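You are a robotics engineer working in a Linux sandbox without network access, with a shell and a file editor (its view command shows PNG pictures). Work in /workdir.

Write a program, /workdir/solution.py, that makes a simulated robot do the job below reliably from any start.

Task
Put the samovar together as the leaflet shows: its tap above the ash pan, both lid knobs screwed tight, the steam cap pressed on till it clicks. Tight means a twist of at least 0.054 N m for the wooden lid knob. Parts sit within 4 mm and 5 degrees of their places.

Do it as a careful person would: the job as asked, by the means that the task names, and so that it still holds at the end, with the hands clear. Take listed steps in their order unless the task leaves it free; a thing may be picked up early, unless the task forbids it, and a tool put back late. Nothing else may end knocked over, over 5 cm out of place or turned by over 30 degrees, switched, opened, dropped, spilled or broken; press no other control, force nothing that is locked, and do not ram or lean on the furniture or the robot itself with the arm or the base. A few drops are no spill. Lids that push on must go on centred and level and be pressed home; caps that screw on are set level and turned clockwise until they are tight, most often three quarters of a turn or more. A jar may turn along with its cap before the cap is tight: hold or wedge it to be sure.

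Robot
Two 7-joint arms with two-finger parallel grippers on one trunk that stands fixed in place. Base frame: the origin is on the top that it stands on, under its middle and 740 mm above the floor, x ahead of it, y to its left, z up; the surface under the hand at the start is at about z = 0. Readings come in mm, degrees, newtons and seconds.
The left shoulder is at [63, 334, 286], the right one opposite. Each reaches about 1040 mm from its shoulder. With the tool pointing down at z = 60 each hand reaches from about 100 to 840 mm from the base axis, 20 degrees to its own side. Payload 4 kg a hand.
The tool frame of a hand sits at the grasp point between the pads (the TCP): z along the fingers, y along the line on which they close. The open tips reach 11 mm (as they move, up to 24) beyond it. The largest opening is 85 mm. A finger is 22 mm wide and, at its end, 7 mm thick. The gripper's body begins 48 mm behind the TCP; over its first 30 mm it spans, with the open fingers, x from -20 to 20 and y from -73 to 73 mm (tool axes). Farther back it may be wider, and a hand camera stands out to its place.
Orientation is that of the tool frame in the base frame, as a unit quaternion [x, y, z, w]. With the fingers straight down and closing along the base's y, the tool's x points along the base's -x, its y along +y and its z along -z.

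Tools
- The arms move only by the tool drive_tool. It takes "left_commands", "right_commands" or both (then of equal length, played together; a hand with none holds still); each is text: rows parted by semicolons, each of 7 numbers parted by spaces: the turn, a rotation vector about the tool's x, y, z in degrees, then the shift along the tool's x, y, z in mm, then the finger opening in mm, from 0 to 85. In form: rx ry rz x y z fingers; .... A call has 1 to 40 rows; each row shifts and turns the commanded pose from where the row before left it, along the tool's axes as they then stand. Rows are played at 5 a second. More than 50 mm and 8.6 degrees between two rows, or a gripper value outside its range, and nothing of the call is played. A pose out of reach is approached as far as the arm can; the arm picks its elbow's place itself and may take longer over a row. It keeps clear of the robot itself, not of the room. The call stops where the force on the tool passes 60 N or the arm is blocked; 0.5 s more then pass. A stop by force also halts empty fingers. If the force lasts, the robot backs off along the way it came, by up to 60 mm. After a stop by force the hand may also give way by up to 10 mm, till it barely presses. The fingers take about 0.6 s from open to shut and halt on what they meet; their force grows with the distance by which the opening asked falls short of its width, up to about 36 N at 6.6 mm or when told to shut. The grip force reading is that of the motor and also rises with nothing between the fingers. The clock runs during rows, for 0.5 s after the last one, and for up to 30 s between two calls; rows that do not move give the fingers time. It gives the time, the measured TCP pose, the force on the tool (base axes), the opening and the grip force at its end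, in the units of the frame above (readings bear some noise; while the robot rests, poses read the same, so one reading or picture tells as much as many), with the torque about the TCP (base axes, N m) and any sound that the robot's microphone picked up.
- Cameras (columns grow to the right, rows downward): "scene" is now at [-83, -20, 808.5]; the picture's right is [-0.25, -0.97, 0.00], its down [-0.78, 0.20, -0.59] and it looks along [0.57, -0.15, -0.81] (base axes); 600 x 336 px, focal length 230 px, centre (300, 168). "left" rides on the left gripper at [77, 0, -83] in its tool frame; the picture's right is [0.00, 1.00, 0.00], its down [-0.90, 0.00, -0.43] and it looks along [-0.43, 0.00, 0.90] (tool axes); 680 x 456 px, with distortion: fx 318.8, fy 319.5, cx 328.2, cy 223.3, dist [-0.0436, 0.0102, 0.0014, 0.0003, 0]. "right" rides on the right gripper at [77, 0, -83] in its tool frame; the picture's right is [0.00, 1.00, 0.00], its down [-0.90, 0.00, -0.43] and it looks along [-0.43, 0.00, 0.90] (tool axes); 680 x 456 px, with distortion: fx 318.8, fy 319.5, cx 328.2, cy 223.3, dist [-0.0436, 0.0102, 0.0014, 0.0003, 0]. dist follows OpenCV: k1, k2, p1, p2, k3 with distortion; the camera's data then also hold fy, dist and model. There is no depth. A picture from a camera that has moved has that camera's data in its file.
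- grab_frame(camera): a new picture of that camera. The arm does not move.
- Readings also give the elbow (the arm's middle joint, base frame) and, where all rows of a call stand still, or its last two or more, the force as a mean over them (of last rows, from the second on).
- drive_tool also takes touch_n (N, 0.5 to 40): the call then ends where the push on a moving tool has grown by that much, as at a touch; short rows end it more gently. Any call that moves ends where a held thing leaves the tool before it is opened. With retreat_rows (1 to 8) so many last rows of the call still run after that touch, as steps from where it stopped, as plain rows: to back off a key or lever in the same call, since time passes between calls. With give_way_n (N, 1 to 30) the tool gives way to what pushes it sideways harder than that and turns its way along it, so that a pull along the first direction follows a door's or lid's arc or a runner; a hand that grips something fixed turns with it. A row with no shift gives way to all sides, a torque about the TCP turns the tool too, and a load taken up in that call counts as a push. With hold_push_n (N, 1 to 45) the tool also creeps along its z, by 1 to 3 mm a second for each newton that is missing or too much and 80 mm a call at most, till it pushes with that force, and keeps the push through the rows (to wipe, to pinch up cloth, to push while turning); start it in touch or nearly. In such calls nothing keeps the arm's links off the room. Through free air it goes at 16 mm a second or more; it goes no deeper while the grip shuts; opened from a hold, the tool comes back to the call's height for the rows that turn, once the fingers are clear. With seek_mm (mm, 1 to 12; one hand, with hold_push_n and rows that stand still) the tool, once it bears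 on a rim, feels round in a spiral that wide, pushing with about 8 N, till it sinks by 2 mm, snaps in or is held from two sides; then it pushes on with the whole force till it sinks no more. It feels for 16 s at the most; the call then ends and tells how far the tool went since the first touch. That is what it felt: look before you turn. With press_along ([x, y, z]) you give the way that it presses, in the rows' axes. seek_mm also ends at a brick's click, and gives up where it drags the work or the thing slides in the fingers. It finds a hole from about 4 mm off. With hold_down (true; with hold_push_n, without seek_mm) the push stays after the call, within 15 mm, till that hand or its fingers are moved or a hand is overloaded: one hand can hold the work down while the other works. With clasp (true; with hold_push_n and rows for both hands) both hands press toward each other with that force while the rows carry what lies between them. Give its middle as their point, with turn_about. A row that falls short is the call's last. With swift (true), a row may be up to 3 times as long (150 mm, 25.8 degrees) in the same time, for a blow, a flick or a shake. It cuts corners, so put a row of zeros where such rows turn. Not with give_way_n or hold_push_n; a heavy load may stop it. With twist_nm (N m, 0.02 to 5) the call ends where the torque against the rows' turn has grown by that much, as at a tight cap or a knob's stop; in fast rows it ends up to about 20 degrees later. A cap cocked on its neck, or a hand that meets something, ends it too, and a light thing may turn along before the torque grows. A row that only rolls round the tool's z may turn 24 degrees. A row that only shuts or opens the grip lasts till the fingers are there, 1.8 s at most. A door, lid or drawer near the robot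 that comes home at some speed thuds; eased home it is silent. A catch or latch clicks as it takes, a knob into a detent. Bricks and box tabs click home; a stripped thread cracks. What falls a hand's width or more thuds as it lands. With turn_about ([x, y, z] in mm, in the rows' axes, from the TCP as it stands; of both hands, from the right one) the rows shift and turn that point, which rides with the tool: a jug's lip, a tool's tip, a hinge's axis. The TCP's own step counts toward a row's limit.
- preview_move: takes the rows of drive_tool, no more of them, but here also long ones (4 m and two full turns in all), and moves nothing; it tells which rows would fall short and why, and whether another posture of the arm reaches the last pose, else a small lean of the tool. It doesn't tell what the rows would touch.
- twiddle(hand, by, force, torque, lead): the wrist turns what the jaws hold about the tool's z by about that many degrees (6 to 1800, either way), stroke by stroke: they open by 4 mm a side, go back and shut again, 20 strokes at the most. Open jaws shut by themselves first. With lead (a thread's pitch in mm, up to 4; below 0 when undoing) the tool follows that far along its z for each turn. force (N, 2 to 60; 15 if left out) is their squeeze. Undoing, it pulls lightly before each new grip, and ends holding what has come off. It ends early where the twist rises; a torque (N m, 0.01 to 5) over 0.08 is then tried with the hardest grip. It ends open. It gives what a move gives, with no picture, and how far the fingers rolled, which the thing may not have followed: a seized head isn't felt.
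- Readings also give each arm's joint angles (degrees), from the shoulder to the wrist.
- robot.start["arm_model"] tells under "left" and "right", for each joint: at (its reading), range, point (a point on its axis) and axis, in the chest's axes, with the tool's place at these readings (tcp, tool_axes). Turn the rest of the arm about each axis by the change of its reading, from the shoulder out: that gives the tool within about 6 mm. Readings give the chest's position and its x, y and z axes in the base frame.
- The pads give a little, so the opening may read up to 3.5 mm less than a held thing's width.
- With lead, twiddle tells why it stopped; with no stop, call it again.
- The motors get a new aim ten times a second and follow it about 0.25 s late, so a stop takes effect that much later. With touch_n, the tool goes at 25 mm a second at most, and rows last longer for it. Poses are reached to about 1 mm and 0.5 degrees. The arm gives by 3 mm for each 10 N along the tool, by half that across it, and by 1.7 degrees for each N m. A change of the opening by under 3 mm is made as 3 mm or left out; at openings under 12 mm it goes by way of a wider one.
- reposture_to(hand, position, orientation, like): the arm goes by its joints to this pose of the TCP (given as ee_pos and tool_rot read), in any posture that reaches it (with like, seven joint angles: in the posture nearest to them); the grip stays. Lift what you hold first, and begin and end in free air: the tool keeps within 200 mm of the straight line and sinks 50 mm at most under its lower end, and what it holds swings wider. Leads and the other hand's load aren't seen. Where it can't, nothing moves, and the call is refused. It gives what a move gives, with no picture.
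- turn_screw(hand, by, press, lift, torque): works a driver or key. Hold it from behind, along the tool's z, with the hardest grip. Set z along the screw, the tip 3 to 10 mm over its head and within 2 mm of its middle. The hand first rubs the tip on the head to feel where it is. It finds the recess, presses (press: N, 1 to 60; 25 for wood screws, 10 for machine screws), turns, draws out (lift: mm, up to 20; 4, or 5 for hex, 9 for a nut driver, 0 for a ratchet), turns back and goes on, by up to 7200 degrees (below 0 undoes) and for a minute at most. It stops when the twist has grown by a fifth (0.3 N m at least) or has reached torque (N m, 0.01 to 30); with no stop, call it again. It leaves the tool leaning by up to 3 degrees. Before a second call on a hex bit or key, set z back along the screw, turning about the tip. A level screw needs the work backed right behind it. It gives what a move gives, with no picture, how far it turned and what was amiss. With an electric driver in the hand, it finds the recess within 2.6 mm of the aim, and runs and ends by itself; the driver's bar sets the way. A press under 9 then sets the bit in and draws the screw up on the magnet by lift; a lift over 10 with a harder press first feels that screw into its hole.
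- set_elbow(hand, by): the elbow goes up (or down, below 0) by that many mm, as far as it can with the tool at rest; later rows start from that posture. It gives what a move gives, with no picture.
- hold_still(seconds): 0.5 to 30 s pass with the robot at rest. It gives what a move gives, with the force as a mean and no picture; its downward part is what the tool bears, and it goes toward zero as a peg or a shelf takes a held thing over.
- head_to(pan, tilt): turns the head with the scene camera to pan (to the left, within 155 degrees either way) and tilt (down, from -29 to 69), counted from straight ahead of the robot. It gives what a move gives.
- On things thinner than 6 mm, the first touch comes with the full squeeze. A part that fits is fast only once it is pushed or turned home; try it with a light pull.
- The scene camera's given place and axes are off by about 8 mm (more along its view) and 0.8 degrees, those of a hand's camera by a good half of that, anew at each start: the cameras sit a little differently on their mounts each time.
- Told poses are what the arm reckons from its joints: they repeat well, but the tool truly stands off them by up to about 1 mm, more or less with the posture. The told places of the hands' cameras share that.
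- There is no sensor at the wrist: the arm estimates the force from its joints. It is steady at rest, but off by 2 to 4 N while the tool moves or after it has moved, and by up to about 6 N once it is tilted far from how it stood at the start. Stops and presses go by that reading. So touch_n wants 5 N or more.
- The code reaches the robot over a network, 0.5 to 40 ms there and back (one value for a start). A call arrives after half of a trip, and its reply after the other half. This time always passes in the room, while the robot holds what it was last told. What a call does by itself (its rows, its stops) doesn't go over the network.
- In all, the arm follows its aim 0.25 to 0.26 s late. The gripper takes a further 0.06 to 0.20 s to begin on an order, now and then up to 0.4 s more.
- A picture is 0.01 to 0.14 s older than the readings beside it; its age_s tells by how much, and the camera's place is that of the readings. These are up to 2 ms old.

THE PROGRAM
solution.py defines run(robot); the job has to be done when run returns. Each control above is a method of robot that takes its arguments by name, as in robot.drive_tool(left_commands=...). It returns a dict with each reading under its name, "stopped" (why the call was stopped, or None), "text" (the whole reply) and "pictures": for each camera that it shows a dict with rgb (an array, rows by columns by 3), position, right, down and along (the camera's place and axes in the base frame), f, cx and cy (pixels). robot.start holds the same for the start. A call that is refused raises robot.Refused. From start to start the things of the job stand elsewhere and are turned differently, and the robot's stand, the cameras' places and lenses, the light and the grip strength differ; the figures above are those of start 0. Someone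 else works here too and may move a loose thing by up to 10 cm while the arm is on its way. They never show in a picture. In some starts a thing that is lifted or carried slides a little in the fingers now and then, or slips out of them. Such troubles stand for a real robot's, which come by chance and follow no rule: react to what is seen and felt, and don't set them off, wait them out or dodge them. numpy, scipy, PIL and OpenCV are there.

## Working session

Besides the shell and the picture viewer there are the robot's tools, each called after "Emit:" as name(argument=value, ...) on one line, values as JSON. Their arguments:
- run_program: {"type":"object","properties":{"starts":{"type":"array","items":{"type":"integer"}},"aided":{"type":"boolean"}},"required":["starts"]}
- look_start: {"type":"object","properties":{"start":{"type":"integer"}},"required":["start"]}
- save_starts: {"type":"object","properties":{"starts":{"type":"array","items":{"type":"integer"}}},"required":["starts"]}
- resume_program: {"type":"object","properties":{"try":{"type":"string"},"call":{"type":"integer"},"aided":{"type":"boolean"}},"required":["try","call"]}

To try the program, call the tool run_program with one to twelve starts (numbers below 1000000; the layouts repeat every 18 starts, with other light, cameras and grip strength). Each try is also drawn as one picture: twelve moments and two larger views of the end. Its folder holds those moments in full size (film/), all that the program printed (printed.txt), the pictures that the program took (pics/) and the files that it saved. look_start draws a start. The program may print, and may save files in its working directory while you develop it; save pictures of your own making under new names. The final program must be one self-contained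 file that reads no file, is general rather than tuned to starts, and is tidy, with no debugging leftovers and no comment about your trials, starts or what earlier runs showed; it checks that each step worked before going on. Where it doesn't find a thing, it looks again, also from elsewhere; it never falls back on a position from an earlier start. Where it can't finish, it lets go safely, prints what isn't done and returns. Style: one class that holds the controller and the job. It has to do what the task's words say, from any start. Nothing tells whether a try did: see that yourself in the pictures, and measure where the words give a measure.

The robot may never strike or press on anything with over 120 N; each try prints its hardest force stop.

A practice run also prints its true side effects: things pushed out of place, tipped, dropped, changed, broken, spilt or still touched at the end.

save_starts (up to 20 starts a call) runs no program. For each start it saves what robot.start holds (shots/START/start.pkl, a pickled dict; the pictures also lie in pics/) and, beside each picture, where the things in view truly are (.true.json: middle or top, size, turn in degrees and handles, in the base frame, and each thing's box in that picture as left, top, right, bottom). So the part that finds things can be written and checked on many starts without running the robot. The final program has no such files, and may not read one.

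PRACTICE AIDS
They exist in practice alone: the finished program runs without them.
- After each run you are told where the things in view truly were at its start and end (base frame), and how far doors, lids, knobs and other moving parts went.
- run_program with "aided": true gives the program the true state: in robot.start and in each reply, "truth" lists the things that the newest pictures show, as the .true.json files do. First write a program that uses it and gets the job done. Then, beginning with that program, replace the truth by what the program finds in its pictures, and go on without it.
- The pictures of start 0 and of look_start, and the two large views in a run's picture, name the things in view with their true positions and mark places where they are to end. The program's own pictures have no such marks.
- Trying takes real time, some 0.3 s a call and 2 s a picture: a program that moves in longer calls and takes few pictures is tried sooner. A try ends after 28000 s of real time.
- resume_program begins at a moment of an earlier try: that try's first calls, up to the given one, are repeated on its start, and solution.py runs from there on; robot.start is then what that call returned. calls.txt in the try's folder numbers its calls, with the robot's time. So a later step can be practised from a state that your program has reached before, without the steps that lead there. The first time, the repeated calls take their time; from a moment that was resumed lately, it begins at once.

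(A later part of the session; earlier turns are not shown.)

```bash
cd /workdir && sed -n 420,760p src/f_job.py
```

```text
        found = self.measure(boiler, views, LOOSELY_SEATED, 30) if boiler.seated else None
        reach = 6 if found and found.sure else 21
        if found and found.sure:
            self.place(self.foot, moved(self.foot.pose, (found.pose - boiler.pose)[:3, 3] * [1, 1, 0]))
        for part in self.stack():
            if part.kind in ('foot', 'boiler', 'tap plug', 'lid'):
                found = self.measure(part, views, ON_ITS_LEVEL, reach if part is self.foot else 3)
                if found.sure:
                    self.note_seated(part, found.pose)
                elif part is self.foot:
                    self.lose(part, 'the samovar has been moved')

    def lose(self, part, reason):
        """Give up a part's place; if it is built in, that goes for the whole samovar."""
        (self.foot if part.seated else part).lost = True
        raise Setback(reason)

    def miss(self, part):
        """Lose a part that is not at its place, and distrust what looks like it there."""
        if not part.seated:
            part.decoys.append(middle_of(part))
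        self.lose(part, 'it is not where it was')

    def nearest_hand(self, spot):
        hands = [hand for hand in HANDS if self.mounts[hand].known]
        return min(hands, key=lambda hand: np.linalg.norm(SHOULDER[hand][:2] - spot))

    def sides_of_foot(self):
        return [turned_by(self.foot.pose, turn) for turn in range(0, 360, 90)]

    def find_front(self):
        """Turn the foot's frame so that its front is the wall with the recess for the ash pan."""
        hand = self.nearest_hand(self.foot.pose[:2, 3])
        self.make_way_for(hand)

        def contrast(side, views):
            values = [value for view in views if (value := recess_contrast(view, side)) is not None]
            return np.median(values) if values else 0.1 - 0.02 * side[0, 1]

        seen = []
        for side in sorted(self.sides_of_foot(), key=lambda side: -contrast(side, self.overview)):
            self.foot.pose = side
            views = self.look_from(hand, self.foot, [yaw_of(side) - 90], -28)
            found = self.measure(self.foot, views, ON_ITS_LEVEL, 4.5)
            if views and not found.sure:
                self.lose(self.foot, 'the foot has been moved')
            seen.append((contrast(found.pose, views), found.pose))
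            if seen[-1][0] > 0.22:
                break
        self.foot.pose, self.front_known = max(seen, key=lambda pair: pair[0])[1], True

    # ------------------------------------------------------------ choosing grips

    def stack(self):
        return [part for part in self.known() if part.seated]

    def stack_top(self):
        return max(part.level + part.body.rows[:, 2].max() for part in self.parts.values() if part.seated)

    def goal_of(self, step):
        base = self.parts[step.base].pose
        return upright(carry(upright(base[:3, 3], yaw_of(base)), step.seat), yaw_of(self.foot.pose))

    def option(self, hand, pose, opening, obstacles, lead, floor):
        """How awkward it is to reach the pose from a lead away (infinite if it can't be), and the wrist's angle."""
        room = room_over(floor, pose, opening)
        for shift in (0, 20 * UP, 40 * UP, lead):
            if room >= 2.5:
                points = carry(moved(pose, shift), hand_body(round(opening)).skin[::3])
                room = min(room, obstacles.query(points, distance_upper_bound=room)[0].min())
        angles, margin = joint_angles(hand, pose) if room >= 2.5 else (None, 0)
        if margin < 4:
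            return np.inf, 0
        higher, higher_margin = joint_angles(hand, moved(pose, lead))
        margin, room = min(margin, higher_margin), min(room, obstacles.query(arm_at(hand, angles)[1][4:])[0].min() - 75)
        if margin < 4 or room < 2.5 or np.abs(angles - higher).max() > 60:
            return np.inf, 0
        return 40 / room + 40 / min(margin, 25), angles[6]

    def plan(self, step, start, goal, lead):
        """The hand, the grip and the turns of start and goal with which a part is best moved; None if there is none."""
        part, best = self.parts[step.name], Record(cost=np.inf)
        obstacles, floors = self.obstacles(part), [floor_under(step.kind, pose) for pose in (start, goal)]
        wrist_range = 120 if step.kind == 'knob' and goal[2, 3] > 100 else 180
        for grip, hand in product(sorted(step.grips, key=lambda grip: grip.cost), HANDS):
            basic = grip.cost + 4 * (self.tool(hand)[1, 3] * np.sign(SHOULDER[hand][1]) > 500)
            if basic + 8.5 >= best.cost or not self.mounts[hand].known:
                continue
            spins = [spin for spin in step.spins
                     if room_over(floors[1], turned_by(goal, spin) @ grip.pose, grip.release) >= 2.5]
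            picks = []
            for turn in step.alike if spins else ():
                pose, above = turned_by(start, turn) @ grip.pose, approach(step, grip, turned_by(start, turn))
                cost, wrist = self.option(hand, pose, grip.opening, obstacles, above, floors[0])
                repeats = sum(np.abs((pose - tried) / [0.1, 0.1, 0.1, 8]).max() < 1 for tried in part.tried)
                picks.append((turn, cost + 4 ** repeats - 1, wrist))
            drops = [(spin, *self.option(hand, turned_by(goal, spin) @ grip.pose, grip.release, obstacles, lead,
                                         floors[1]))
                     for spin in spins if min(pick[1] for pick in picks) < np.inf]
            for (turn, taking, first), (spin, placing, second) in product(picks, drops):
                rolling = abs(first - self.state[hand + '_joint angles'][6]) + abs(second - first) + abs(second) / 2
                cost = basic + taking + placing + rolling / 150
                if cost < best.cost and abs(second) < wrist_range:
                    best = Record(cost=cost, step=step, hand=hand, grip=grip, turn=turn, spin=spin)
        return best if best.cost < np.inf else None

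    def way_of(self, step):
        return self.goal_of(step)[:3, :3] @ step.way

    def lead_of(self, step):
        """From a part's seat to where it hovers clear of the samovar."""
        back = self.way_of(step) * (step.depth + 5) * (step.way[2] == 0)
        return UP * (self.stack_top() + 22 - self.parts[step.name].level) - back

    # ------------------------------------------------------------ taking

    def reach_for(self, plan):
        """Go over the part, make sure of its place, and bring the open fingers to either side of it."""
        part, hand, grip = self.parts[plan.step.name], plan.hand, plan.grip
        part.pose = turned_by(part.pose, plan.turn)
        above = approach(plan.step, grip, part.pose)
        self.make_way_for(hand)
        self.opening[hand] = grip.opening
        part.tried.append(part.pose @ grip.pose)
        self.travel(hand, moved(part.pose @ grip.pose, above))
        found = self.measure(part, [self.look(hand)], ON_ITS_LEVEL, 12)
        if not found.sure:
            self.miss(part)
        shift, spin = distance(part.pose, found.pose), yaw_of(inverse(part.pose) @ found.pose)
        least = wrap(spin, 360 / len(plan.step.alike)) if part.marks else spin
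        self.place(part, turned_by(found.pose, least - spin))
        if shift > 6 or abs(least) > 20:
            raise Setback('it stands a little differently than was thought')
        self.glide(hand, moved(part.pose @ grip.pose, above - 15 * unit(above)), 6)
        if self.glide(hand, part.pose @ grip.pose, 5, touch_n=8):
            raise Setback('the fingers met something')

    def take(self, plan):
        """Grip the part, and note how it sits in the fingers."""
        part, step, hand, grip = self.parts[plan.step.name], plan.step, plan.hand, plan.grip
        self.reach_for(plan)
        width = self.jaws(hand, 0)
        view, pose = self.look(hand), part.pose
        if part.marks and np.linalg.norm(grip.pose[:2, 3]) < 20:
            pose = likeliest([view], part.marks, pose, dict(yaw=(10, 1)), self.scenery(), pose)
        found = fit([track(part.body, pose, [1, 2, 0.2, 1, 0.3, 3], view.tool)], [view], self.scenery(part), FINE)
        if abs(width - grip.width) > 2.5 or found.score < 0.2:
            self.jaws(hand, grip.opening)
            if width < grip.width - 5:
                self.miss(part)
            raise Setback('the grip is not as it should be')
        in_hand = inverse(view.tool) @ found.pose
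        self.held = Record(part=part, step=step, hand=hand, grip=grip, width=width, seen=True, score=np.inf,
                           pose=grip.bias @ in_hand, shown=in_hand, origin=None)
        shown = self.follow_load(view, (0, dict(z=(3, 1))))
        self.held.shown, self.held.score = inverse(view.tool) @ shown.pose, shown.score
        in_holder = part.kind == HOLSTERED and tilt_of(found.pose) < 45
        if carry(found.pose, part.body.rough)[:, 2].min() < BOARD + 6 and not in_holder:
            self.held.origin = found.pose

    def feel_load(self):
        held = self.held
        if held and self.state[held.hand + '_width'] < min(held.width - 2, held.width / 2):
            self.let_go()
            self.lose(held.part, 'it slipped out of the fingers')

    def follow_load(self, view, *searches):
        """Fit the load to a view where it was, and where it may have slid or swung to if it no longer fits there."""
        held, others = self.held, self.scenery()
        body, before, pinch = held.part.body, view.tool @ held.shown, view.tool @ held.grip.pinch
        stayed = fit([track(body, before, SLIDING, pinch)], [view], others, FINE)
        if stayed.score > 0.9 * held.score:
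            return stayed
        starts = [likeliest([view], body, moved(before, pinch[:3, 2] * out), spans, others, pinch)
                  for out, spans in searches]
        slid = max((fit([track(body, start, SLIDING, pinch)], [view], others, FINE) for start in starts),
                   key=lambda found: found.score)
        return slid if (slid.score - stayed.score - 0.04) * min(slid.seen, stayed.seen) > 2 else stayed

    def see_load(self, view):
        """Keep up with a part that has slid or swung in the fingers."""
        self.feel_load()
        held = self.held
        along = held.step.slack / 2 - 4, dict(z=(held.step.slack / 2 + 4, 1), pitch=(27, 1.5))
        found = self.follow_load(view, along, (0, dict(x=(6, 1), pitch=(3, 1.5))))
        shown = inverse(view.tool) @ found.pose
        change = shown @ inverse(held.shown)
        at_pinch = inverse(held.grip.pinch) @ change @ held.grip.pinch
        if found.score > 0.72 * held.score and (np.linalg.norm(at_pinch[:3, 3]) > 1.5 or tilt_of(at_pinch) > 2.2):
            held.pose, held.shown = change @ held.pose, shown
        held.part.pose, held.seen = view.tool @ held.pose, found.score > 0.5 * held.score
        return found

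    def lift(self):
        """Raise the load clear, drawing it out of its recess first if it is in one."""
        hand, step = self.held.hand, self.held.step
        pose, way = self.tool(hand) @ self.held.pose, self.way_of(step)
        left, bottom = distance(pose, self.goal_of(step)), carry(pose, self.held.part.body.rough)[:, 2].min()
        if way[2] == 0 and left < step.depth:
            self.glide(hand, moved(self.aim[hand], -way * (step.depth + 5 - left)), 4)
        height = BOARD + CARRY_HEIGHT - bottom if bottom < BOARD + 6 else max(35, 12 - step.depth * way[2])
        self.glide(hand, raised(self.aim[hand], height), 8)
        self.feel_load()

    # ------------------------------------------------------------ placing

    def seat_of(self, step, spin):
        """The part's pose when it has been set on its base."""
        return raised(turned_by(self.goal_of(step), spin), step.proud)

    def bring(self, step, spin):
        """Carry the load to just before its seat, making sure of its base from two sides on the way."""
        held, hand, base = self.held, self.held.hand, self.parts[step.base]
        over_seat = moved(turned_by(self.goal_of(step), spin), self.lead_of(step))
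        hover = over_seat @ inverse(held.pose)
        across = unit(hover[:3, 1] * [1, 1, 0])
        off_centre = held.pose[1, 3] if abs(held.pose[1, 3]) > 30 else (self.tool(hand) - hover)[:3, 3] @ across
        across *= np.copysign(55 + 0.55 * np.ptp(held.part.body.rough[:, 0]), off_centre)
        aside = self.first_free(hand, (moved(hover, across * share + UP * more)
                                       for share in (1, 0.7, -1, -0.7) for more in (0, 40, 80)), 15)
        self.carry_low(hand, hover if aside is None else aside)
        self.travel(hand, hover if aside is None else aside)
        views, seen = [self.look(hand)], held.seen
        if self.glide(hand, over_seat @ inverse(held.pose), 20):
            raise Setback('the load met something')
        views.append(self.look(hand))
        found = self.measure(base, views, ON_ITS_LEVEL, 6)
        if not found.sure:
            self.lose(base, 'the samovar has been moved')
        self.note_seated(base, found.pose)
        if tilt_of(held.part.pose) > 15 or not (seen or held.seen):
            raise Setback('it has turned in the fingers')
        back = UP * (step.way[2] == 0) - self.way_of(step) * (step.depth + 5 - step.proud)
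        front = moved(self.seat_of(step, spin), back) @ inverse(held.pose)
        if self.aim[hand][2, 3] > front[2, 3] + 30:
            self.glide(hand, raised(front, 20), 10)
        if self.glide(hand, front, 5, touch_n=8):
            raise Setback('the load met something')

    def insert(self, step, spin):
        """Feel the load into its place and tell how much way is left; on a rim, try again where the rim pushed it."""
        held, hand, level = self.held, self.held.hand, step.way[2] == 0
        seat, way, depth = self.seat_of(step, spin), self.way_of(step), step.depth - step.proud
        sides = np.array([np.cross(way, UP), UP / 2] if level else np.eye(3)[:2])
        lag = ((self.aim[hand] - self.tool(hand)) @ held.pose)[:3, 3]
        lag -= way * (lag @ way)
        pecks, pushed = list(PECKS), np.zeros(2)
        while pecks:
            self.look(hand)
            end = moved(seat, pecks.pop(0) @ sides + lag + 0.9 * UP * level) @ inverse(held.pose)
            self.glide(hand, moved(end, -way * (depth + 2.5)), 4)
            self.glide(hand, moved(end, way * step.beyond), 2 if level else 1.5, touch_n=step.push)
            pushed += sides @ (((self.tool(hand) - self.aim[hand]) @ held.pose)[:3, 3] + lag)
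            self.look(hand)
            short = (seat - held.part.pose)[:3, 3] @ way
            if short < -3.5:
                raise Setback('nothing bears it')
            if short < step.short and tilt_of(inverse(seat) @ held.part.pose) < 6:
                return short
            self.glide(hand, moved(self.aim[hand], -way * (depth + 5 - short)), 4)
            pecks.sort(key=lambda offset: round(np.linalg.norm(offset - 1.5 * pushed), 1))
        raise Setback('it does not go in')

    def let_go(self):
        held, self.held = self.held, None
        self.place(held.part, self.tool(held.hand) @ held.pose)
        self.jaws(held.hand, held.grip.release)

    def withdraw(self, hand):
        """Draw the open fingers off along their length, then rise clear of the things around."""
        self.glide(hand, self.aim[hand] @ frame(-30 * UP), 8)
        near = [carry(part.pose, part.body.rough)[:, 2].max() for part in self.known()
                if np.linalg.norm((part.pose - self.aim[hand])[:2, 3]) < 110]
        self.glide(hand, raised(self.aim[hand], max(max(near, default=0) + 55 - self.aim[hand][2, 3], 15)), 15)

    def set_down(self, spot):
        """Put the load on a free spot; just so, unless it has swung too far in the fingers for that."""
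        held, hand, pose = self.held, self.held.hand, spot
        if self.first_free(hand, [raised(pose, CARRY_HEIGHT) @ inverse(held.pose)], 5) is None:
            pose = spot @ held.grip.pose @ held.pose
            pose = raised(pose, floor_under(held.part.kind, spot) - carry(pose, held.part.body.rough)[:, 2].min())
        self.travel(hand, raised(pose, CARRY_HEIGHT) @ inverse(held.pose))
        self.look(hand)
        if not self.glide(hand, raised(pose, 9) @ inverse(held.pose), 4, touch_n=8):
            self.glide(hand, raised(pose, -5) @ inverse(held.pose), 1.5, touch_n=5)
        self.feel_load()
        self.let_go()
        held.part.pose = spot
        self.withdraw(hand)

    # ------------------------------------------------------------ fastening

    def slide_home(self, hand, step):
        """Push the ash pan the rest of its way with the open fingers: lying loose, it cannot wedge."""
        way, front = self.way_of(step), carry(self.goal_of(step), PAN_FRONT)
        left = ((front - carry(self.tool(hand), finger_tips(self.opening[hand]))) @ way).min()
        self.glide(hand, moved(self.aim[hand], way * (left + 2)), 2, touch_n=10)
        self.glide(hand, moved(self.aim[hand], way * -3))

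    def screw_tight(self, hand):
        """Turn the knob between the fingers clockwise, a stroke at a time, until it resists twice running.

        A light squeeze drags the lid round least; a firmer one is used if the knob should long have been tight.
        """
        middle, stops = self.aim[hand], 0
        for count in range(48):
            if self.glide(hand, turned_by(raised(middle, -min(0.135 * count, 3.2)), -STROKE / 2)):
                raise Setback('the fingers met something')
            self.state = self.robot.twiddle(hand=hand, by=STROKE, force=6 if count < 28 else 15, torque=KNOB_TORQUE,
                                            lead=1.0)
            self.aim[hand] = self.tool(hand)
            stops = stops + 1 if self.state['stopped'] else 0
            if stops == 2:
                self.glide(hand, raised(middle, -3))
                return
        raise Setback('it does not get tight')

    def press_home(self, hand, part):
        """Press the cap with the shut finger tips, ever harder, until it snaps on."""
        tips = part.pose[:3, 3] + UP * (np.ptp(part.body.rows[:, 2]) + finger_reach(0))
        pose = pointing_down(tips, heading_of(self.aim[hand]))
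        self.glide(hand, self.aim[hand] @ frame(-25 * UP), 8)
        self.jaws(hand, 0)
        self.glide(hand, raised(pose, 9), 4)
        for force in (16, 28, 40, 40):
            self.glide(hand, raised(pose, 2), 4)
            self.glide(hand, raised(pose, -19), 1, touch_n=force)
            if self.snapped:
                return
        raise Setback('it does not click')

    # ------------------------------------------------------------ the job

    def twist(self, step, pose):
        """How far a part is turned against the foot, as far as it can be turned and that shows."""
        if step.alike is ALL_ROUND or step.way[2] == 0:
            return 0
        return wrap(yaw_of(pose) - yaw_of(self.foot.pose), 360 / len(step.alike))

    def misfit(self, step, pose):
        """How far a part stands off its seat, as a share of what is allowed; a twist is mended on the spot."""
```

```bash
cd /workdir && sed -n 760,1050p src/f_job.py
```

```text
        """How far a part stands off its seat, as a share of what is allowed; a twist is mended on the spot."""
        off = inverse(self.goal_of(step)) @ pose
        return max(np.linalg.norm(off[:3, 3] / ((7, 7, 2.5) if step.proud else 4)), tilt_of(off) / 5)

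    def inspect(self, step, views):
        """Find a part on or about its seat, level or askew, from two more sides."""
        part, fits = self.parts[step.name], []
        hand = self.nearest_hand(part.pose[:2, 3])
        side = yaw_of(self.foot.pose) - 90
        self.make_way_for(hand)
        self.note_seated(part, part.pose)
        views, level = views + self.look_from(hand, part, (side - 70, side + 70), -15), part.pose
        for slant in SLANTS:
            pace, rise = 2.5 if fits else 1.5, np.linalg.norm(slant) / 3
            spans = dict(x=(12.5 + rise / 2, pace), y=(12.5 + rise / 2, pace), z=(10 + rise / 2, pace))
            part.pose = likeliest(views, part.body, moved(level, (2 + rise) * UP, slant), spans, self.scenery(part))
            fits.append(self.measure(part, views, LOOSELY_SEATED, 1.5))
            if fits[0].sure and self.misfit(step, fits[0].pose) < 0.6:
                break
        return max(fits, key=lambda found: found.score * (1.08 if found is fits[0] else 1 - tilt_of(found.pose) / 300))

    def confirm(self, step, views):
        """Check that the part sits as it should; where that is in doubt, look at the whole samovar and then at it."""
        part = self.parts[step.name]
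        part.pose = upright(self.goal_of(step)[:3, 3], yaw_of(part.pose))
        found = self.measure(part, views, SEATED, 1.5 + step.proud)
        if not found.sure or self.misfit(step, found.pose) > 0.6 or abs(self.twist(step, found.pose)) > 5:
            self.review()
            found = self.inspect(step, views)
        part.pose, part.seated = found.pose, found.sure and self.misfit(step, found.pose) < ALLOWED
        if not found.sure:
            self.lose(part, 'it is not on its seat')
        if not part.seated:
            raise Setback('it does not sit right')
        self.note_seated(part, found.pose)

    def join(self, step):
        """Count what is fastened to a part as pieces of it from now on."""
        base, self.parts[step.name].joined = self.parts[step.base], True
        shapes = SHAPES[base.kind]() + [placed(shape.rows, shape.inside, frame(other.seat)) for other in STEPS
                                        if self.parts[other.name].joined for shape in SHAPES[other.kind]()]
        base.body, base.marks = solid(shapes), solid(shapes[1:])

    def free_spots(self, part):
        """The places on the boards that the part itself and the larger ones have left, the nearest first."""
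        spots = [upright(other.home[:3, 3], yaw_of(part.pose if tilt_of(part.pose) < 45 else other.home))
                 for other in (*self.stack(), part)
                 if other.home is not None and (other is part or np.ptp(other.body.rough[:, 0]) > 60)]
        return sorted(spots, key=partial(distance, part.pose))

    def spot_for_load(self):
        """The nearest free spot on which the hand can stand its load."""
        held = self.held
        spots = [turned_by(spot, spin) for spot in self.free_spots(held.part) for spin in (0, 90, -90, 180)]
        return next((spot for spot in spots if self.first_free(
            held.hand, [raised(spot, CARRY_HEIGHT) @ inverse(held.pose)], 15) is not None), spots[0])

    def plan_move(self, step, start, spot, above=0):
        """A plan for setting a part down at a spot, spun so that it has room there; None if there is none."""
        part = self.parts[step.name]
        obstacles = self.obstacles(part)
        spins = [spin for spin in step.spins
                 if obstacles.query(carry(turned_by(spot, spin), part.body.rough))[0].min() > 12]
        return self.plan(varied(step, spins=spins), start, raised(spot, above), SET_DOWN) if spins else None

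    def move_to(self, spot, plan):
        self.take(plan)
        self.lift()
        self.set_down(turned_by(spot, plan.spin))

    def pass_on(self, step):
        """Move a part to a free spot from which one hand can bring it to its seat."""
        part, goal = self.parts[step.name], self.goal_of(step)
        for spot in self.free_spots(part):
            plan = self.plan(step, spot, goal, self.lead_of(step)) and self.plan_move(step, part.pose, spot)
            if plan:
                self.move_to(spot, plan)
                return self.plan(step, part.pose, goal, self.lead_of(step))
        return None

    def lay_down(self, step, spots):
        """Lay a fallen part on one of the spots so that it can be stood up from there; tells whether that could be."""
        part = self.parts[step.name]
        rest, tipping = rest_at(part.kind, part.pose), [Rest(0, tilt) for tilt in TIPPING.get(part.kind, ())]
        lower = [then for then in rests_of(part.kind)[1:2] + tipping if then.tilt < rest.tilt + 5 and then != rest]
        astray = all(np.linalg.norm(middle_of(part) - spot[:2, 3]) > 15 for spot in spots)
        for then, spot, turn in product([*lower, rest], spots, (0, 60, -60, 120, -120, 180)):
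            inward = bearing(spot[:2, 3], SHOULDER[self.nearest_hand(spot[:2, 3])])
            lying = upright(spot[:3, 3], inward + turn) @ resting(part.kind, then)
            plan = self.plan_move(salvage(step, part.pose, lying), part.pose, lying, 2)
            if plan and (then in tipping or astray and then.tilt > 105 or self.plan_standing(step, lying, spot)):
                self.move_to(lying, plan)
                return True
        return False

    def plan_standing(self, step, pose, spot):
        return self.plan_move(salvage(step, pose, spot), pose, spot, 4)

    def make_room(self, part):
        """Move the nearest loose neighbour of a hemmed-in part to a free spot; tells whether one could be moved."""
        around, loose = cKDTree(carry(part.pose, part.body.skin)), self.known(part, *self.stack())
        gaps = {other.name: around.query(carry(other.pose, other.body.rough))[0].min() for other in loose}
        for step in sorted((step for step in STEPS if gaps.get(step.name, np.inf) < 50), key=lambda s: gaps[s.name]):
            other = self.parts[step.name]
            for spot in self.free_spots(other):
                plan = distance(spot, part.pose) > 150 and self.plan_move(step, other.pose, spot)
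                if plan:
                    self.move_to(spot, plan)
                    return True
        return False

    def stand_up(self, step):
        """Stand a fallen or hemmed-in part on a free spot; if no grip allows that, get it a step nearer to that."""
        part = self.parts[step.name]
        spots = self.free_spots(part)
        for spot in spots:
            plan = self.plan_standing(step, part.pose, spot)
            if plan:
                return self.move_to(spot, plan)
        if not self.lay_down(step, spots) and not self.make_room(part):
            raise DeadEnd('the %s is where no hand can take it' % step.name)
        self.examine(part)
        self.locate(step)

    def assemble(self, step):
        """Bring a part to its seat, or go on from there if it is on it already, and fasten it.

        Gives a view of it afterwards, unless it had to drop the last of its way.
        """
        part, goal = self.parts[step.name], self.goal_of(step)
        plan = self.plan(step, part.pose, goal, self.lead_of(step)) or self.pass_on(step)
        if plan is None:
            self.stand_up(step)
            raise Setback('it had to be moved aside first')
        hand, dropped = plan.hand, False
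        if step.proud and np.linalg.norm((part.pose - goal)[:3, 3] / (11, 11, step.proud + 2.5)) < 1:
            grip = turned_by(upright(part.pose[:3, 3], yaw_of(goal)), plan.spin) @ plan.grip.pose
            self.make_way_for(hand)
            self.opening[hand] = plan.grip.release
            self.travel(hand, raised(grip, 60))
            self.glide(hand, grip, 5, touch_n=8)
        else:
            self.take(plan)
            self.lift()
            self.bring(step, plan.spin)
            self.snapped = False
            dropped = self.insert(step, plan.spin) * -step.way[2] > 3.3
            self.let_go()
        if step.kind == 'knob':
            self.screw_tight(hand)
        elif step.kind == 'steam cap':
            self.press_home(hand, part)
        elif step.kind == 'ash pan':
            self.slide_home(hand, step)
        self.withdraw(hand)
        return [] if dropped else [self.look(hand)]

    def put_on(self, step):
        """Do a step of the leaflet, from wherever its part is, and check it; one that fell into place is only felt."""
        part, views = self.parts[step.name], []
        if not part.seated:
            self.locate(step)
            for _ in range(4):
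                if rest_at(part.kind, part.pose) != STANDS:
                    self.stand_up(step)
            if step.proud or self.misfit(step, part.pose) > ALLOWED:
                views = self.assemble(step)
            else:
                self.turn_back(step)
            part.seated = True
        self.confirm(step, views)
        if step.proud:
            self.join(step)

    def is_crooked(self, step):
        """Whether a seated part is turned by more than can be told for its size."""
        part = self.parts[step.name]
        return part.seated and abs(self.twist(step, part.pose)) > {'tap plug': 2.7, 'grate': 3.5}.get(step.kind, 2)

    def turn_about(self, hand, axis, angle):
        count, axis = int(np.clip(abs(angle), 2, 39)), inverse(self.aim[hand]) @ axis
        self.drive(hand, [turned_by(axis, angle / count) @ inverse(axis)] * count + [np.eye(4)])

    def turn_back(self, step):
        """Turn a seated part on the spot until it faces as it should; tells whether a hand could get at it."""
        part = self.parts[step.name]
        goal = turned_by(part.pose, -self.twist(step, part.pose))
        as_it_is = varied(step, grips=step.nudges or step.grips, alike=(0,), spins=(0,))
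        plan = self.plan(as_it_is, part.pose, goal, 40 * UP)
        if plan is None:
            return False
        if step.nudges:
            self.reach_for(plan)
            twist, gap = self.twist(step, part.pose), (self.state[plan.hand + '_width'] - plan.grip.width) / 2
            play = np.copysign(np.degrees(gap / np.linalg.norm(plan.grip.pose[:2, 3])), twist)
            self.turn_about(plan.hand, part.pose, -twist - play)
            self.place(part, turned_by(part.pose, -twist))
            self.turn_about(plan.hand, part.pose, play)
        else:
            self.take(plan)
            try:
                self.turn_about(plan.hand, part.pose, -self.twist(step, part.pose))
            finally:
                self.let_go()
        self.withdraw(plan.hand)
        return True

    def square_up(self):
        """Turn back whatever has been dragged round, from the bottom up, until a new look finds nothing more."""
        for _ in range(5):
            self.review()
            if not sum(self.turn_back(step) for step in STEPS if self.is_crooked(step)):
                return

    def recover(self):
        """After a setback: put a load back and get clear."""
        self.feel_load()
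        if self.held:
            self.lift()
            self.set_down(self.spot_for_load() if self.held.origin is None else self.held.origin)
        for hand in HANDS:
            if self.room_at(hand, self.state[hand + '_joint angles'], self.obstacles()) < 35:
                self.withdraw(hand)

    def locate(self, step):
        """Find the step's part if it is lost: on its seat if it was last near that, else anywhere."""
        part, goal = self.parts[step.name], self.goal_of(step)
        near = part.pose is not None and np.linalg.norm((part.pose - goal)[:2, 3]) < 30 + step.depth
        if part.lost and near and not misses_at(part, goal):
            part.pose = upright(goal[:3, 3], yaw_of(part.pose))
            found = self.inspect(step, [])
            part.pose, part.lost = found.pose, not found.sure
        if part.lost:
            self.find_again(part)

    def persist(self, name, action):
        """Try an action until it is done, each time knowing where the samovar stands."""
        for attempt in range(ATTEMPTS):
            try:
                if attempt:
                    self.recover()
                if self.foot.lost:
                    self.find_samovar_again()
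                if not self.front_known:
                    self.find_front()
                return action()
            except (Setback, self.robot.Refused) as setback:
                print('Setback with the %s: %s.' % (name, setback))
        self.recover()
        raise DeadEnd('too many setbacks with the %s' % name)

    def build(self):
        self.survey()
        for step in STEPS:
            self.persist(step.name, partial(self.put_on, step))
            self.undone.remove(step.name)
            if step.name in ('right knob', STEPS[-1].name) or self.is_crooked(step):
                with suppress(DeadEnd):
                    self.persist('alignment', self.square_up)

    def finish(self):
        """Leave nothing in the hands and take them out of the way."""
        if self.held:
            hand = self.held.hand
            self.glide(hand, raised(self.aim[hand], -(self.tool(hand) @ self.held.pose)[2, 3] - 5), 5, touch_n=6)
            self.let_go()
            self.withdraw(hand)
        for hand in HANDS:
            self.park(hand)

    def run(self):
        for stage in (self.build, self.finish):
            try:
                stage()
            except (DeadEnd, Setback, self.robot.Refused) as reason:
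                print('Stopped: %s.' % reason)
        faults = ['the %s is not on' % name for name in self.undone]
        faults += ['the %s is turned' % step.name for step in STEPS
                   if step.name not in self.undone and abs(self.twist(step, self.parts[step.name].pose)) > 5]
        print('Not done: %s.' % ', '.join(faults) if faults else 'The samovar is assembled.')


def run(robot):
    SamovarAssembler(robot).run()
```

```bash
cd /workdir && cat src/e_steps.py && cat src/d_arm.py && cat x6.py dev.py
```

```text
# ---------------------------------------------------------------- the leaflet's steps

ALL_ROUND = tuple(range(0, 360, 30))
TENTHS = tuple(range(0, 360, 36))
HALVES = (0, 180)


def step(name, base, seat, depth, grips, alike=(0,), **more):
    """A part's seat on its base, how deep it goes in, its grips, and the turns that leave it looking alike.

    It may also have a way in other than downward, a height at which it rests proud until it is fastened, a choice of
    spins at its seat, a firmer push, another aim beyond its seat or short of it, less slack to slide in the fingers,
    another way left at which it may be let go, and a place where one finger nudges it round once it sits.
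    """
    usual = dict(kind=name, way=-UP, proud=0.0, spins=alike, push=5, beyond=4.5, slack=16, short=depth / 2, nudges=[])
    return Record(name=name, base=base, seat=np.array(seat), depth=depth, grips=grips, alike=alike, **{**usual, **more})


def varied(record, **changes):
    return Record(**{**vars(record), **changes})


def pinches(at, width, bite, yaws=(0,), leans=(0, -10, 10, -20, 20), roll=0, spare=14, about=(0,), cost=0):
    """Grips as tool poses in the part's frame, with the finger tips a bite beyond the point that they pinch.

    A part that is held by its middle is a little nearer to the camera's side than its outline suggests.
    """
    return [Record(pose=upright((0, 0, 0), turn) @ pointing_down(at, yaw, lean, roll if yaw < 180 else -roll)
                   @ frame(UP * (bite - finger_reach(width))), width=width, cost=cost + abs(lean) / 4,
                   pinch=frame(UP * (finger_reach(width) - bite), (0, -lean, 0)),
                   bias=frame((0 if any(at[:2]) else 0.7, 0, 0)),
                   opening=min(width + spare, 85), release=min(width + spare - 6, 85))
            for turn in about for yaw in yaws for lean in leans]


STEPS = [
    step('ash pan', 'foot', (0, -19.3, 20), 69, way=np.array([0.0, 1.0, 0.0]),
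         grips=[*pinches((0, -41, 13), 15.8, 7, [90], (-10, -15, -20)),
                *pinches((0, -41, 13), 15.8, 7, [270], (10, 15, 20))], beyond=-24, slack=10, short=39),
    step('grate', 'foot', (0, 0, 62.5), 21.5, pinches((0, 0, 20), 14, 12), TENTHS),
    step('boiler', 'foot', (0, 0, 72.3), 12, pinches((0, 60.6, 115), 3, 20, HALVES, (0, -10, 10), roll=8, spare=28,
                                                     about=(0, 45, 135, 180, 225, 315)),
         spins=(1,), beyond=-5, short=7.5, nudges=pinches((0, -120, 28), 8.5, 8, [90], (-10, -20), spare=20)),
    step('tap plug', 'boiler', (0, -95, 28.7), 21.3, pinches((0, 0, 38), 27.8, 7, [90]), HALVES),
    step('flue pipe', 'boiler', (0, 0, 19.7), 13, pinches((0, 0, 138), 41.8, 13), ALL_ROUND),
    step('lid', 'boiler', (0, 0, 118), 43, pinches((0, 0, 16), 49.6, 2.5, range(45, 360, 90), [0]), slack=4,
         short=3.3),
    step('steam cap', 'lid', (0, 44, 12.5), 7, pinches((0, 0, 9), 15.8, 5), ALL_ROUND,
         proud=2.2, spins=(90, 270), push=12, beyond=6.6, slack=9, short=2.4),
    *[step(side + ' knob', 'lid', (x, 0, 12.5), 9, pinches((0, 0, 16), 20.8, 8, leans=[0]), ALL_ROUND,
           kind='knob', proud=4.2, spins=HALVES, push=12, beyond=6.6, slack=12, short=2.4)
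      for side, x in (('left', -47), ('right', 47))],
    step('crown', 'flue pipe', (0, 0, 135.8), 14, pinches((0, 0, 36), 76.6, 9), ALL_ROUND),
    step('teapot', 'crown', (0, 0, 33.7), 7,
         grips=[*pinches((55.5, 0, 35), 8, 14, [0], (0, -10, 10)), *pinches((55.5, 0, 35), 8, 14, [180], [0], cost=8)]),
    step('strainer', 'teapot', (0, 0, 34.3), 31.7, pinches((0, 0, 37), 53.8, 4), ALL_ROUND),
    step('teapot lid', 'strainer', (0, 0, 34.3), 6.3, pinches((0, 0, 24), 13.4, 5.5), ALL_ROUND, slack=8),
]


# Where else a part can be pinched: the point, the width there, the yaws and the roll of the closing line,
# and the turns about the part's axis at which the same holds.
SITES = {'ash pan': [((0, -41, 13), 15.8, (90, 270), roll, (0,)) for roll in (0, 90)]
         + [((0, 10, 11), 58.4, (90, 270), 0, (0,))],
         'tap plug': [((0, 0, 42), 5.2, (0,), 0, HALVES), ((0, 0, 38), 27.8, (90,), 0, HALVES),
                      ((0, 0, 19.5), 16.8, (0,), 0, ALL_ROUND)],
         'boiler': [((0, 60, 119), 5, HALVES, 8, ALL_ROUND)],
         'teapot': [((x, 0, 38), width, HALVES, 0, (0,)) for x, width in ((66, 8), (-61, 11))],
         **{kind: [((0, 0, z), width, (0,), 0, ALL_ROUND) for z, width in sites] for kind, sites in {
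             'grate': [(20, 14), (2.3, 72.6)], 'flue pipe': [(z, 41.8) for z in (110, 138, 75, 38)],
             'lid': [(16, 49.6)], 'steam cap': [(9.5, 15.8)], 'knob': [(16, 20.8)], 'crown': [(36, 76.6), (7, 49.2)],
             'strainer': [(36.2, 53.8), (15, 44.5)], 'teapot lid': [(24, 13.4), (7, 52)]}.items()}}


@lru_cache(maxsize=None)
def all_grips(kind):
    return [varied(grip, cost=rank, bias=np.eye(4)) for rank, (at, width, yaws, roll, about) in enumerate(SITES[kind])
            for grip in pinches(at, width, 6, yaws, range(-165, 181, 15), roll, 12, about)]


def leaves_room(points, grip):
    """Whether a part's points, given in the tool frame, lie where neither the fingers nor the palm go."""
    x, y, z = np.abs(points[:, 0]), np.abs(points[:, 1]), finger_reach(grip.width) - points[:, 2]
    fingers = (x < 11) & (z > 0) & (y > grip.width / 2 + 1.8) & (y < grip.opening / 2 + 15)
    return not (fingers | (z > 40) & (x < 21 + 1.2 * (z - 40)) & (y < 80)).any()


def salvage(step, pose, goal):
    """The step with all grips that a part allows as it rests now, for bringing it to rest like the goal."""
    grips, floor = [], floor_under(step.kind, pose)
    for grip in all_grips(step.kind):
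        tool = pose @ grip.pose
        slant, slope = 180 - tilt_of(tool), abs(tool[2, 1])
        if slant < 70 and slope < 0.75:
            rise = max(0, floor + 1.5 - carry(tool, finger_tips(grip.width) + finger_tips(grip.opening))[:, 2].min())
            held = inverse(pose) @ raised(tool, rise)
            if rise < 7 and leaves_room(carry(inverse(held), body_of(step.kind).skin), grip):
                grips.append(varied(grip, pose=held, cost=grip.cost + rise / 2 + slant / 20 + 20 * slope))
    any_spin = tilt_of(goal) < 1 or len(step.alike) > 2
    return varied(step, grips=grips, alike=(0,), spins=ALL_ROUND if any_spin else (0,))


def approach(step, grip, pose):
    """From the grip on a part to where the hand is well clear of it: upward, as far as the closing line allows."""
    tool = pose @ grip.pose
    height = carry(pose, body_of(step.kind).rows[:, :3])[:, 2].max() + 45 - tool[2, 3]
    return unit(UP - tool[:3, 1] * tool[2, 1]) * max(height, 12 - step.depth * step.way[2])


# ---------------------------------------------------------------- the arms

HANDS = ('right', 'left')
SHOULDER = {'left': np.array([60, 330, 285.8]), 'right': np.array([60, -330, 285.8])}
SENSE = {'left': np.array([-1, 1, 1, 1, 1, 1, 1]), 'right': np.array([1, 1, -1, 1, -1, 1, -1])}
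LOWEST = np.array([-175, -126, -175, 2, -175, 12, -175])
HIGHEST = np.array([175, 126, 175, 145, 175, 117, 175])
UPPER_ARM, FOREARM, WRIST_TO_TCP = 420.8, 314.4, 309.5
CAMERA = np.array([77.0, 0.0, -83.0])
POSTS = np.vstack([lathe([(0, 0), (radius, 0), (radius, top), (0, top)], (x, y, 0)).rows[::12, :3] for x, y, radius, top
                   in ((0, 0, 45, 130), (-110, 0, 30, 800), (60, 330, 55, 220), (60, -330, 55, 220))])


def pointing_down(at, yaw, lean=0.0, roll=0.0):
    """A tool pose with the fingers down, leant about their closing line and rolled across it."""
    return upright(at, yaw) @ frame(turn=(roll, 0, 0)) @ frame(turn=(0, 180 + lean, 0))


def heading_of(pose):
    """The yaw of a tool that points down."""
    return np.degrees(np.arctan2(-pose[0, 1], pose[1, 1]))


def joint_angles(hand, pose):
    """The angles that reach the pose with the elbow high, and their least distance from a limit."""
    shoulder, wrist = SHOULDER[hand], carry(pose, -WRIST_TO_TCP * UP)
    span = np.linalg.norm(wrist - shoulder)
    if not 200 < span < UPPER_ARM + FOREARM - 4:
        return None, -1.0
    line = (wrist - shoulder) / span
    along = (UPPER_ARM ** 2 - FOREARM ** 2 + span ** 2) / (2 * span)
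    upward, swing = unit(UP - line * line[2]), np.radians(np.arange(-40, 41, 5))[:, None]
    outward = np.cos(swing) * upward + np.sin(swing) * np.cross(line, upward)
    upper = unit(along * line + np.sqrt(UPPER_ARM ** 2 - along ** 2) * outward)
    back = upper[:, :2] @ line[:2] < 0
    first = np.c_[np.arctan2(upper[:, 1], upper[:, 0]) + np.pi * back, np.arccos(upper[:, 2]) * (1 - 2 * back)]
    turn = Rotation.from_euler('ZY', first)
    lower = turn.inv().apply(unit(wrist - shoulder - UPPER_ARM * upper))
    second = np.c_[np.arctan2(lower[:, 1], lower[:, 0]), np.arccos(lower[:, 2])]
    rest = (turn * Rotation.from_euler('ZY', second)).inv().as_matrix() @ (pose[:3, :3] * [-1, -1, 1])
    third = np.c_[np.arctan2(rest[:, 1, 2], rest[:, 0, 2]), np.arccos(np.clip(rest[:, 2, 2], -1, 1)),
                  np.arctan2(rest[:, 2, 1], -rest[:, 2, 0])]
    angles = wrap(np.degrees(np.c_[first, second, third]) * SENSE[hand])
    margins = np.minimum(angles - LOWEST, HIGHEST - angles).min(1)
    best = np.argmax(np.minimum(margins, 15) - np.degrees(np.abs(swing[:, 0])) / 10)
    return angles[best], margins[best]


def arm_at(hand, angles):
    """The tool's pose at these angles, and points along the middle of the arm's links."""
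    angles = np.asarray(angles, float) * SENSE[hand]
    pose, joints = frame(SHOULDER[hand]), [SHOULDER[hand]]
    for turns, length in zip(np.split(angles, [2, 4]), (UPPER_ARM, FOREARM, WRIST_TO_TCP)):
        pose[:3, :3] = pose[:3, :3] @ Rotation.from_euler('ZYZ'[:len(turns)], turns, degrees=True).as_matrix()
        pose[:3, 3] += pose[:3, 2] * length
        joints.append(pose[:3, 3].copy())
    joints[-1] = carry(pose, -170 * UP)
    return pose @ upright((0, 0, 0), 180), np.vstack([spaced(a, b, 40) for a, b in zip(joints, joints[1:])])


def room_over(floor, pose, opening):
    """How much room the hand's body has over a floor, up to 15 mm; none if its fingers point up or reach into it."""
    if tilt_of(pose) < 105 or carry(pose, finger_tips(opening))[:, 2].min() < floor + 0.5:
        return 0
    skin = hand_body(round(opening)).skin[::3]
    return min(15, (skin @ pose[2, :3])[skin[:, 2] < -40].min() + pose[2, 3] - floor - 4)


def looking_at(point, distance, yaw, lean):
    """The tool pose that shows the point in the open part of the hand camera's picture."""
    pose = pointing_down((0, 0, 0), yaw, lean)
    sight = np.array([-np.sin(np.radians(17.5)), 0, np.cos(np.radians(17.5))])
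    return moved(pose, point - carry(pose, CAMERA + distance * sight))


def higher_postures(hand, angles):
    """The posture and ever higher ones: straight up while that is in reach, then drawn back at the shoulder."""
    postures = [np.array(angles)]
    for _ in range(8):
        higher, margin = joint_angles(hand, raised(arm_at(hand, postures[-1])[0], 60))
        if margin < 3 or np.abs(higher - postures[-1]).max() > 45:
            higher = np.clip(postures[-1] + [0, -7, 0, 0, 0, 7, 0], LOWEST + 2, HIGHEST - 2)
        postures.append(higher)
    return [tuple(posture.tolist()) for posture in postures]


def postures_between(start, end):
    return np.linspace(start, end, int(np.abs(np.subtract(start, end)) @ [4, 4, 3, 3, 2, 2, 1] / 6) + 2)


def wrist_first_or_last(start, end):
    """Stops between two postures that leave a long turn of the last joint to a quicker move of its own."""
    change = np.subtract(end, start)
    spare = np.sign(change[6]) * (abs(change[6]) - np.abs(change[:6]).max())
    if spare * np.sign(change[6]) < 30:
        return [[]]
    return [[(*start[:6], start[6] + spare)], [(*end[:6], end[6] - spare)], []]
def experiment(d): d.run()


# ================================================================ practice only
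import pickle, base64, time
np.set_printoptions(precision=1, suppress=True, linewidth=200)
TRUE = {'samovar foot': 'foot', 'fire grate': 'grate', 'samovar boiler': 'boiler', 'flue pipe': 'flue pipe', 'boiler lid': 'lid',
        'teapot crown': 'crown', 'porcelain teapot': 'teapot', 'tea strainer': 'strainer', 'teapot lid': 'teapot lid', 'ash pan': 'ash pan',
        'tap plug': 'tap plug', 'wooden lid knob': 'knob', 'steam cap': 'steam cap', 'samovar leaflet': 'leaflet'}
OFFSET = {'boiler': (0, -27.7), 'teapot': (-0.3, 0)}
def true_pose(t):
    kind = TRUE[t['name']]
    return upright([*t['centre'][:2], t['foot_top_z'][0]], t['yaw']) @ frame([*-np.array(OFFSET.get(kind, (0, 0))), 0])
class Spy:
    def __init__(s, robot, n=0): s.r, s.n, s.start, s.Refused, s.truth, s.log = robot, n, robot.start, robot.Refused, [], []; s.wall = {}; s.cpu = []; s.c0 = time.process_time(); s.owner = None
    def __getattr__(s, k):
        def call(**kw):
            s.n += 1; t0 = time.time(); s.cpu.append(time.process_time() - s.c0)
            try: r = getattr(s.r, k)(**kw)
            except s.Refused as e:
                s.n -= 1; s.owner.say('REFUSED', k, str(e)[:150]); raise
            s.wall[k] = s.wall.get(k, 0) + time.time() - t0; s.c0 = time.process_time()
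            if r.get('truth'): s.truth = r['truth']
            s.log.append('%d %s %s -> %s' % (s.n, k, str(kw)[:260], r['text'][:1600] if k != 'grab_frame' else ''))
            heard = re.findall(r'heard:.*', r['text'])
            if heard or k == 'twiddle' and r['stopped'] or k == 'reposture_to' and r['stopped']: s.owner.say('EVENT', k, heard, str(r['stopped'])[:70], re.findall(r'rolled: \S+', r['text']))
            return r
        return call
class Dev(SamovarAssembler):
    loud = False
    def __init__(s, robot):
        super().__init__(Spy(robot)); s.robot.owner = s; s.shots = []; s.lines = []; s.ctx = ''
    def say(s, *a):
        line = ' '.join(str(x) for x in (s.robot.n, *a)); s.lines.append(line)
        if s.loud: print(line)
    def err(s, part, pose):
        ts = [t for t in s.robot.truth if TRUE.get(t['name']) == part.kind]
        if not ts: return ''
        t = min(ts, key=lambda t: np.linalg.norm(true_pose(t)[:3, 3] - pose[:3, 3]))
        if t['tilt'] > 6 or tilt_of(pose) > 6: return 'cerr %s t%d/%.0f' % (carry(pose, (part.body.rows[:, :3].min(0) + part.body.rows[:, :3].max(0)) / 2) - t['centre'], t['tilt'], tilt_of(pose))
        return 'err %s %s t%d' % ((pose - true_pose(t))[:3, 3], '' if part.kind not in ('foot', 'ash pan', 'boiler', 'lid', 'tap plug', 'teapot') else '%.1f' % wrap(yaw_of(pose) - t['yaw']), t['tilt'])
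    def measure(s, part, views, leeway, reach):
        import sys
        found = super().measure(part, views, leeway, reach)
        if not found.sure and found.seen and s.robot.truth:
            ts = [true_pose(t) for t in s.robot.truth if TRUE.get(t['name']) == part.kind and t['tilt'] < 4]
            if any(distance(t, found.pose) < 3 for t in ts) and sys._getframe(1).f_code.co_name != 'confirm': s.say('FALSE ALARM')
        s.say(sys._getframe(1).f_code.co_name, part.name, '%.2f/%d' % (found.score, found.seen), (found.pose - part.pose)[:3, 3], 'y%.1f t%.1f' % (wrap(yaw_of(found.pose) - yaw_of(part.pose)), tilt_of(found.pose)), s.err(part, found.pose))
        return found
    def see_load(s, view):
        before = s.held.shown; found = super().see_load(view); h = s.held; c = inverse(view.tool @ h.grip.pinch) @ found.pose @ inverse(before) @ h.grip.pinch
        s.say(' load', h.part.name, '%.2f/%.2f/%d' % (found.score, h.score, found.seen), 'w%.1f' % s.state[h.hand + '_width'], c[:3, 3], turn_of(c), 'ADOPT' * (h.shown is not before), s.err(h.part, h.part.pose), 'stop' * bool(s.state['stopped']), 'lag', ((s.aim[h.hand] - view.tool) @ h.pose)[:3, 3])
        return found
    def examine(s, part):
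        r0 = rest_at(part.kind, part.pose).tilt; best = super().examine(part)
        s.say('examine', part.name, 'was', r0, 'now', rest_at(part.kind, best.pose).tilt, '%.2f/%d' % (best.score, best.seen), 'tilt %.0f' % tilt_of(best.pose), 'floor %.1f' % carry(best.pose, part.body.rows[:, :3])[:, 2].min(), 'lost' * part.lost, s.err(part, best.pose))
        return best
    def set_down(s, spot):
        part = s.held.part; hand = s.held.hand; super().set_down(spot); s.look(hand); s.say(' down', part.name, 'tilt %.0f' % tilt_of(spot), s.err(part, spot))
    def take(s, plan):
        step = plan.step
        s.say('PLAN', step.name, 't%.0f' % s.state['time_s'], plan.hand, 'gc', plan.grip.cost, 'turn', plan.turn, 'spin', plan.spin, 'cost %.1f' % plan.cost)
        super().take(plan); h = s.held
        s.say(' grip', 'w%.1f' % h.width, 'F', s.state[h.hand + '_grip_force'], '%.2f' % h.score, (h.pose - inverse(h.grip.pose))[:3, 3], s.err(h.part, s.tool(h.hand) @ h.pose))
    def insert(s, step, spin):
        n = len(s.shots); h = s.held; seat = s.seat_of(step, spin); s.say(' lag', ((s.aim[h.hand] - s.tool(h.hand)) @ h.pose)[:3, 3]); r = super().insert(step, spin)
        s.say(' in', s.held.part.name, 'pecks', (len(s.shots) - n) // 2, (s.held.part.pose - seat)[:3, 3], 'F', s.state[s.held.hand + '_ft_force']); return r
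    def search(s, parts, views):
        super().search(parts, views)
        s.say('search', len(views), 't%.0f' % s.state['time_s'], 'missing', [p.name for p in parts if p.lost], [(p.name, p.pose[:3, 3].round().tolist()) for p in parts if not p.lost and len(parts) < 4])
    def survey(s):
        super().survey(); s.say('mounts', {h: m.change.round(1).tolist() for h, m in s.mounts.items()}, 'leaflet', len(s.leaflet))
    def find_front(s):
        super().find_front(); s.say('front', s.foot.pose[:3, 3], '%.1f' % yaw_of(s.foot.pose), s.err(s.foot, s.foot.pose))
    def persist(s, name, action):
        def logged():
            try: action()
            except Setback as e:
                s.say('SETBACK', name, e); raise
            finally: s.dump()
        s.mark(); super().persist(name, logged)
    def twists(s):
        T = {TRUE.get(t['name']): t['yaw'] for t in s.robot.truth}
        return ' '.join('%s %.1f/%s' % (st.name, s.twist(st, s.parts[st.name].pose), '%.0f' % wrap(T[st.kind] - T['foot'], 360 / len(st.alike)) if st.kind in T and 'foot' in T else '?') for st in STEPS if st.kind in ('boiler', 'tap plug', 'lid', 'teapot') and s.parts[st.name].seated)
    def review(s):
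        super().review(); s.say('REVIEW t%.0f' % s.state['time_s'], s.twists())
    def turn_back(s, step):
        s.say('TURN', step.name, '%.1f' % s.twist(step, s.parts[step.name].pose)); r = super().turn_back(step); s.say(' turned', r); return r
    def screw_tight(s, hand):
        n = s.robot.n; super().screw_tight(hand); s.say(' screwed', (s.robot.n - n - 1) // 2, 'strokes')
    def look(s, hand):
        n = s.robot.n + 1
        s.shots.append(dict(n=n, hand=hand, tool=s.tool(hand), w=s.state[hand + '_width'], mount=s.mounts[hand].change.copy(),
                            poses={k: None if p.lost else p.pose for k, p in s.parts.items()}, seated=[k for k, p in s.parts.items() if p.seated], joined=[k for k, p in s.parts.items() if p.joined], held=s.held and s.held.part.name, inhand=s.held and s.held.pose))
        try: v = super().look(hand)
        finally: s.shots[-1]['truth'] = s.robot.truth
        s.last = v; v.n = n
        return v
    def mark(s):
        pickle.dump(dict(n=s.robot.n, aim=s.aim, opening=s.opening, mounts={h: vars(m) for h, m in s.mounts.items()}, leaflet=s.leaflet.astype(np.float32), front=s.front_known,
                         parts={k: {a: b for a, b in vars(p).items() if a not in ('body', 'marks')} for k, p in s.parts.items()}, undone=s.undone), open('state%03d.pkl' % s.robot.n, 'wb'))
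    def restore(s):
        d = pickle.loads(base64.b64decode(STATE)); s.robot.n = d['n']; s.opening = d['opening']; s.leaflet = d['leaflet']; s.front_known = d['front']; s.started = True
        for h, m in d['mounts'].items(): vars(s.mounts[h]).update(m)
        for k, p in d['parts'].items(): vars(s.parts[k]).update(p)
        s.state = s.robot.r.start; s.aim = d['aim']; s.undone = d['undone']
        for st in STEPS:
            if s.parts[st.name].joined: s.join(st)
    def dump(s):
        pickle.dump(s.shots, open('shots.pkl', 'wb')); open('log.txt', 'w').write('\n'.join(s.robot.log)); open('lines.txt', 'w').write('\n'.join(s.lines))
def run(robot):
    d = Dev(robot)
    try:
        if STATE: d.restore()
        experiment(d)
    except Exception:
        import traceback; print(re.sub(r"\n    .*", "", traceback.format_exc())[-900:])
    finally:
        d.say('end t%.0f' % d.state['time_s'], 'wall', {k: round(v) for k, v in d.robot.wall.items()}, 'cpu', round(sum(d.robot.cpu)), 'MB', __import__('resource').getrusage(0).ru_maxrss // 1024); d.dump()
```

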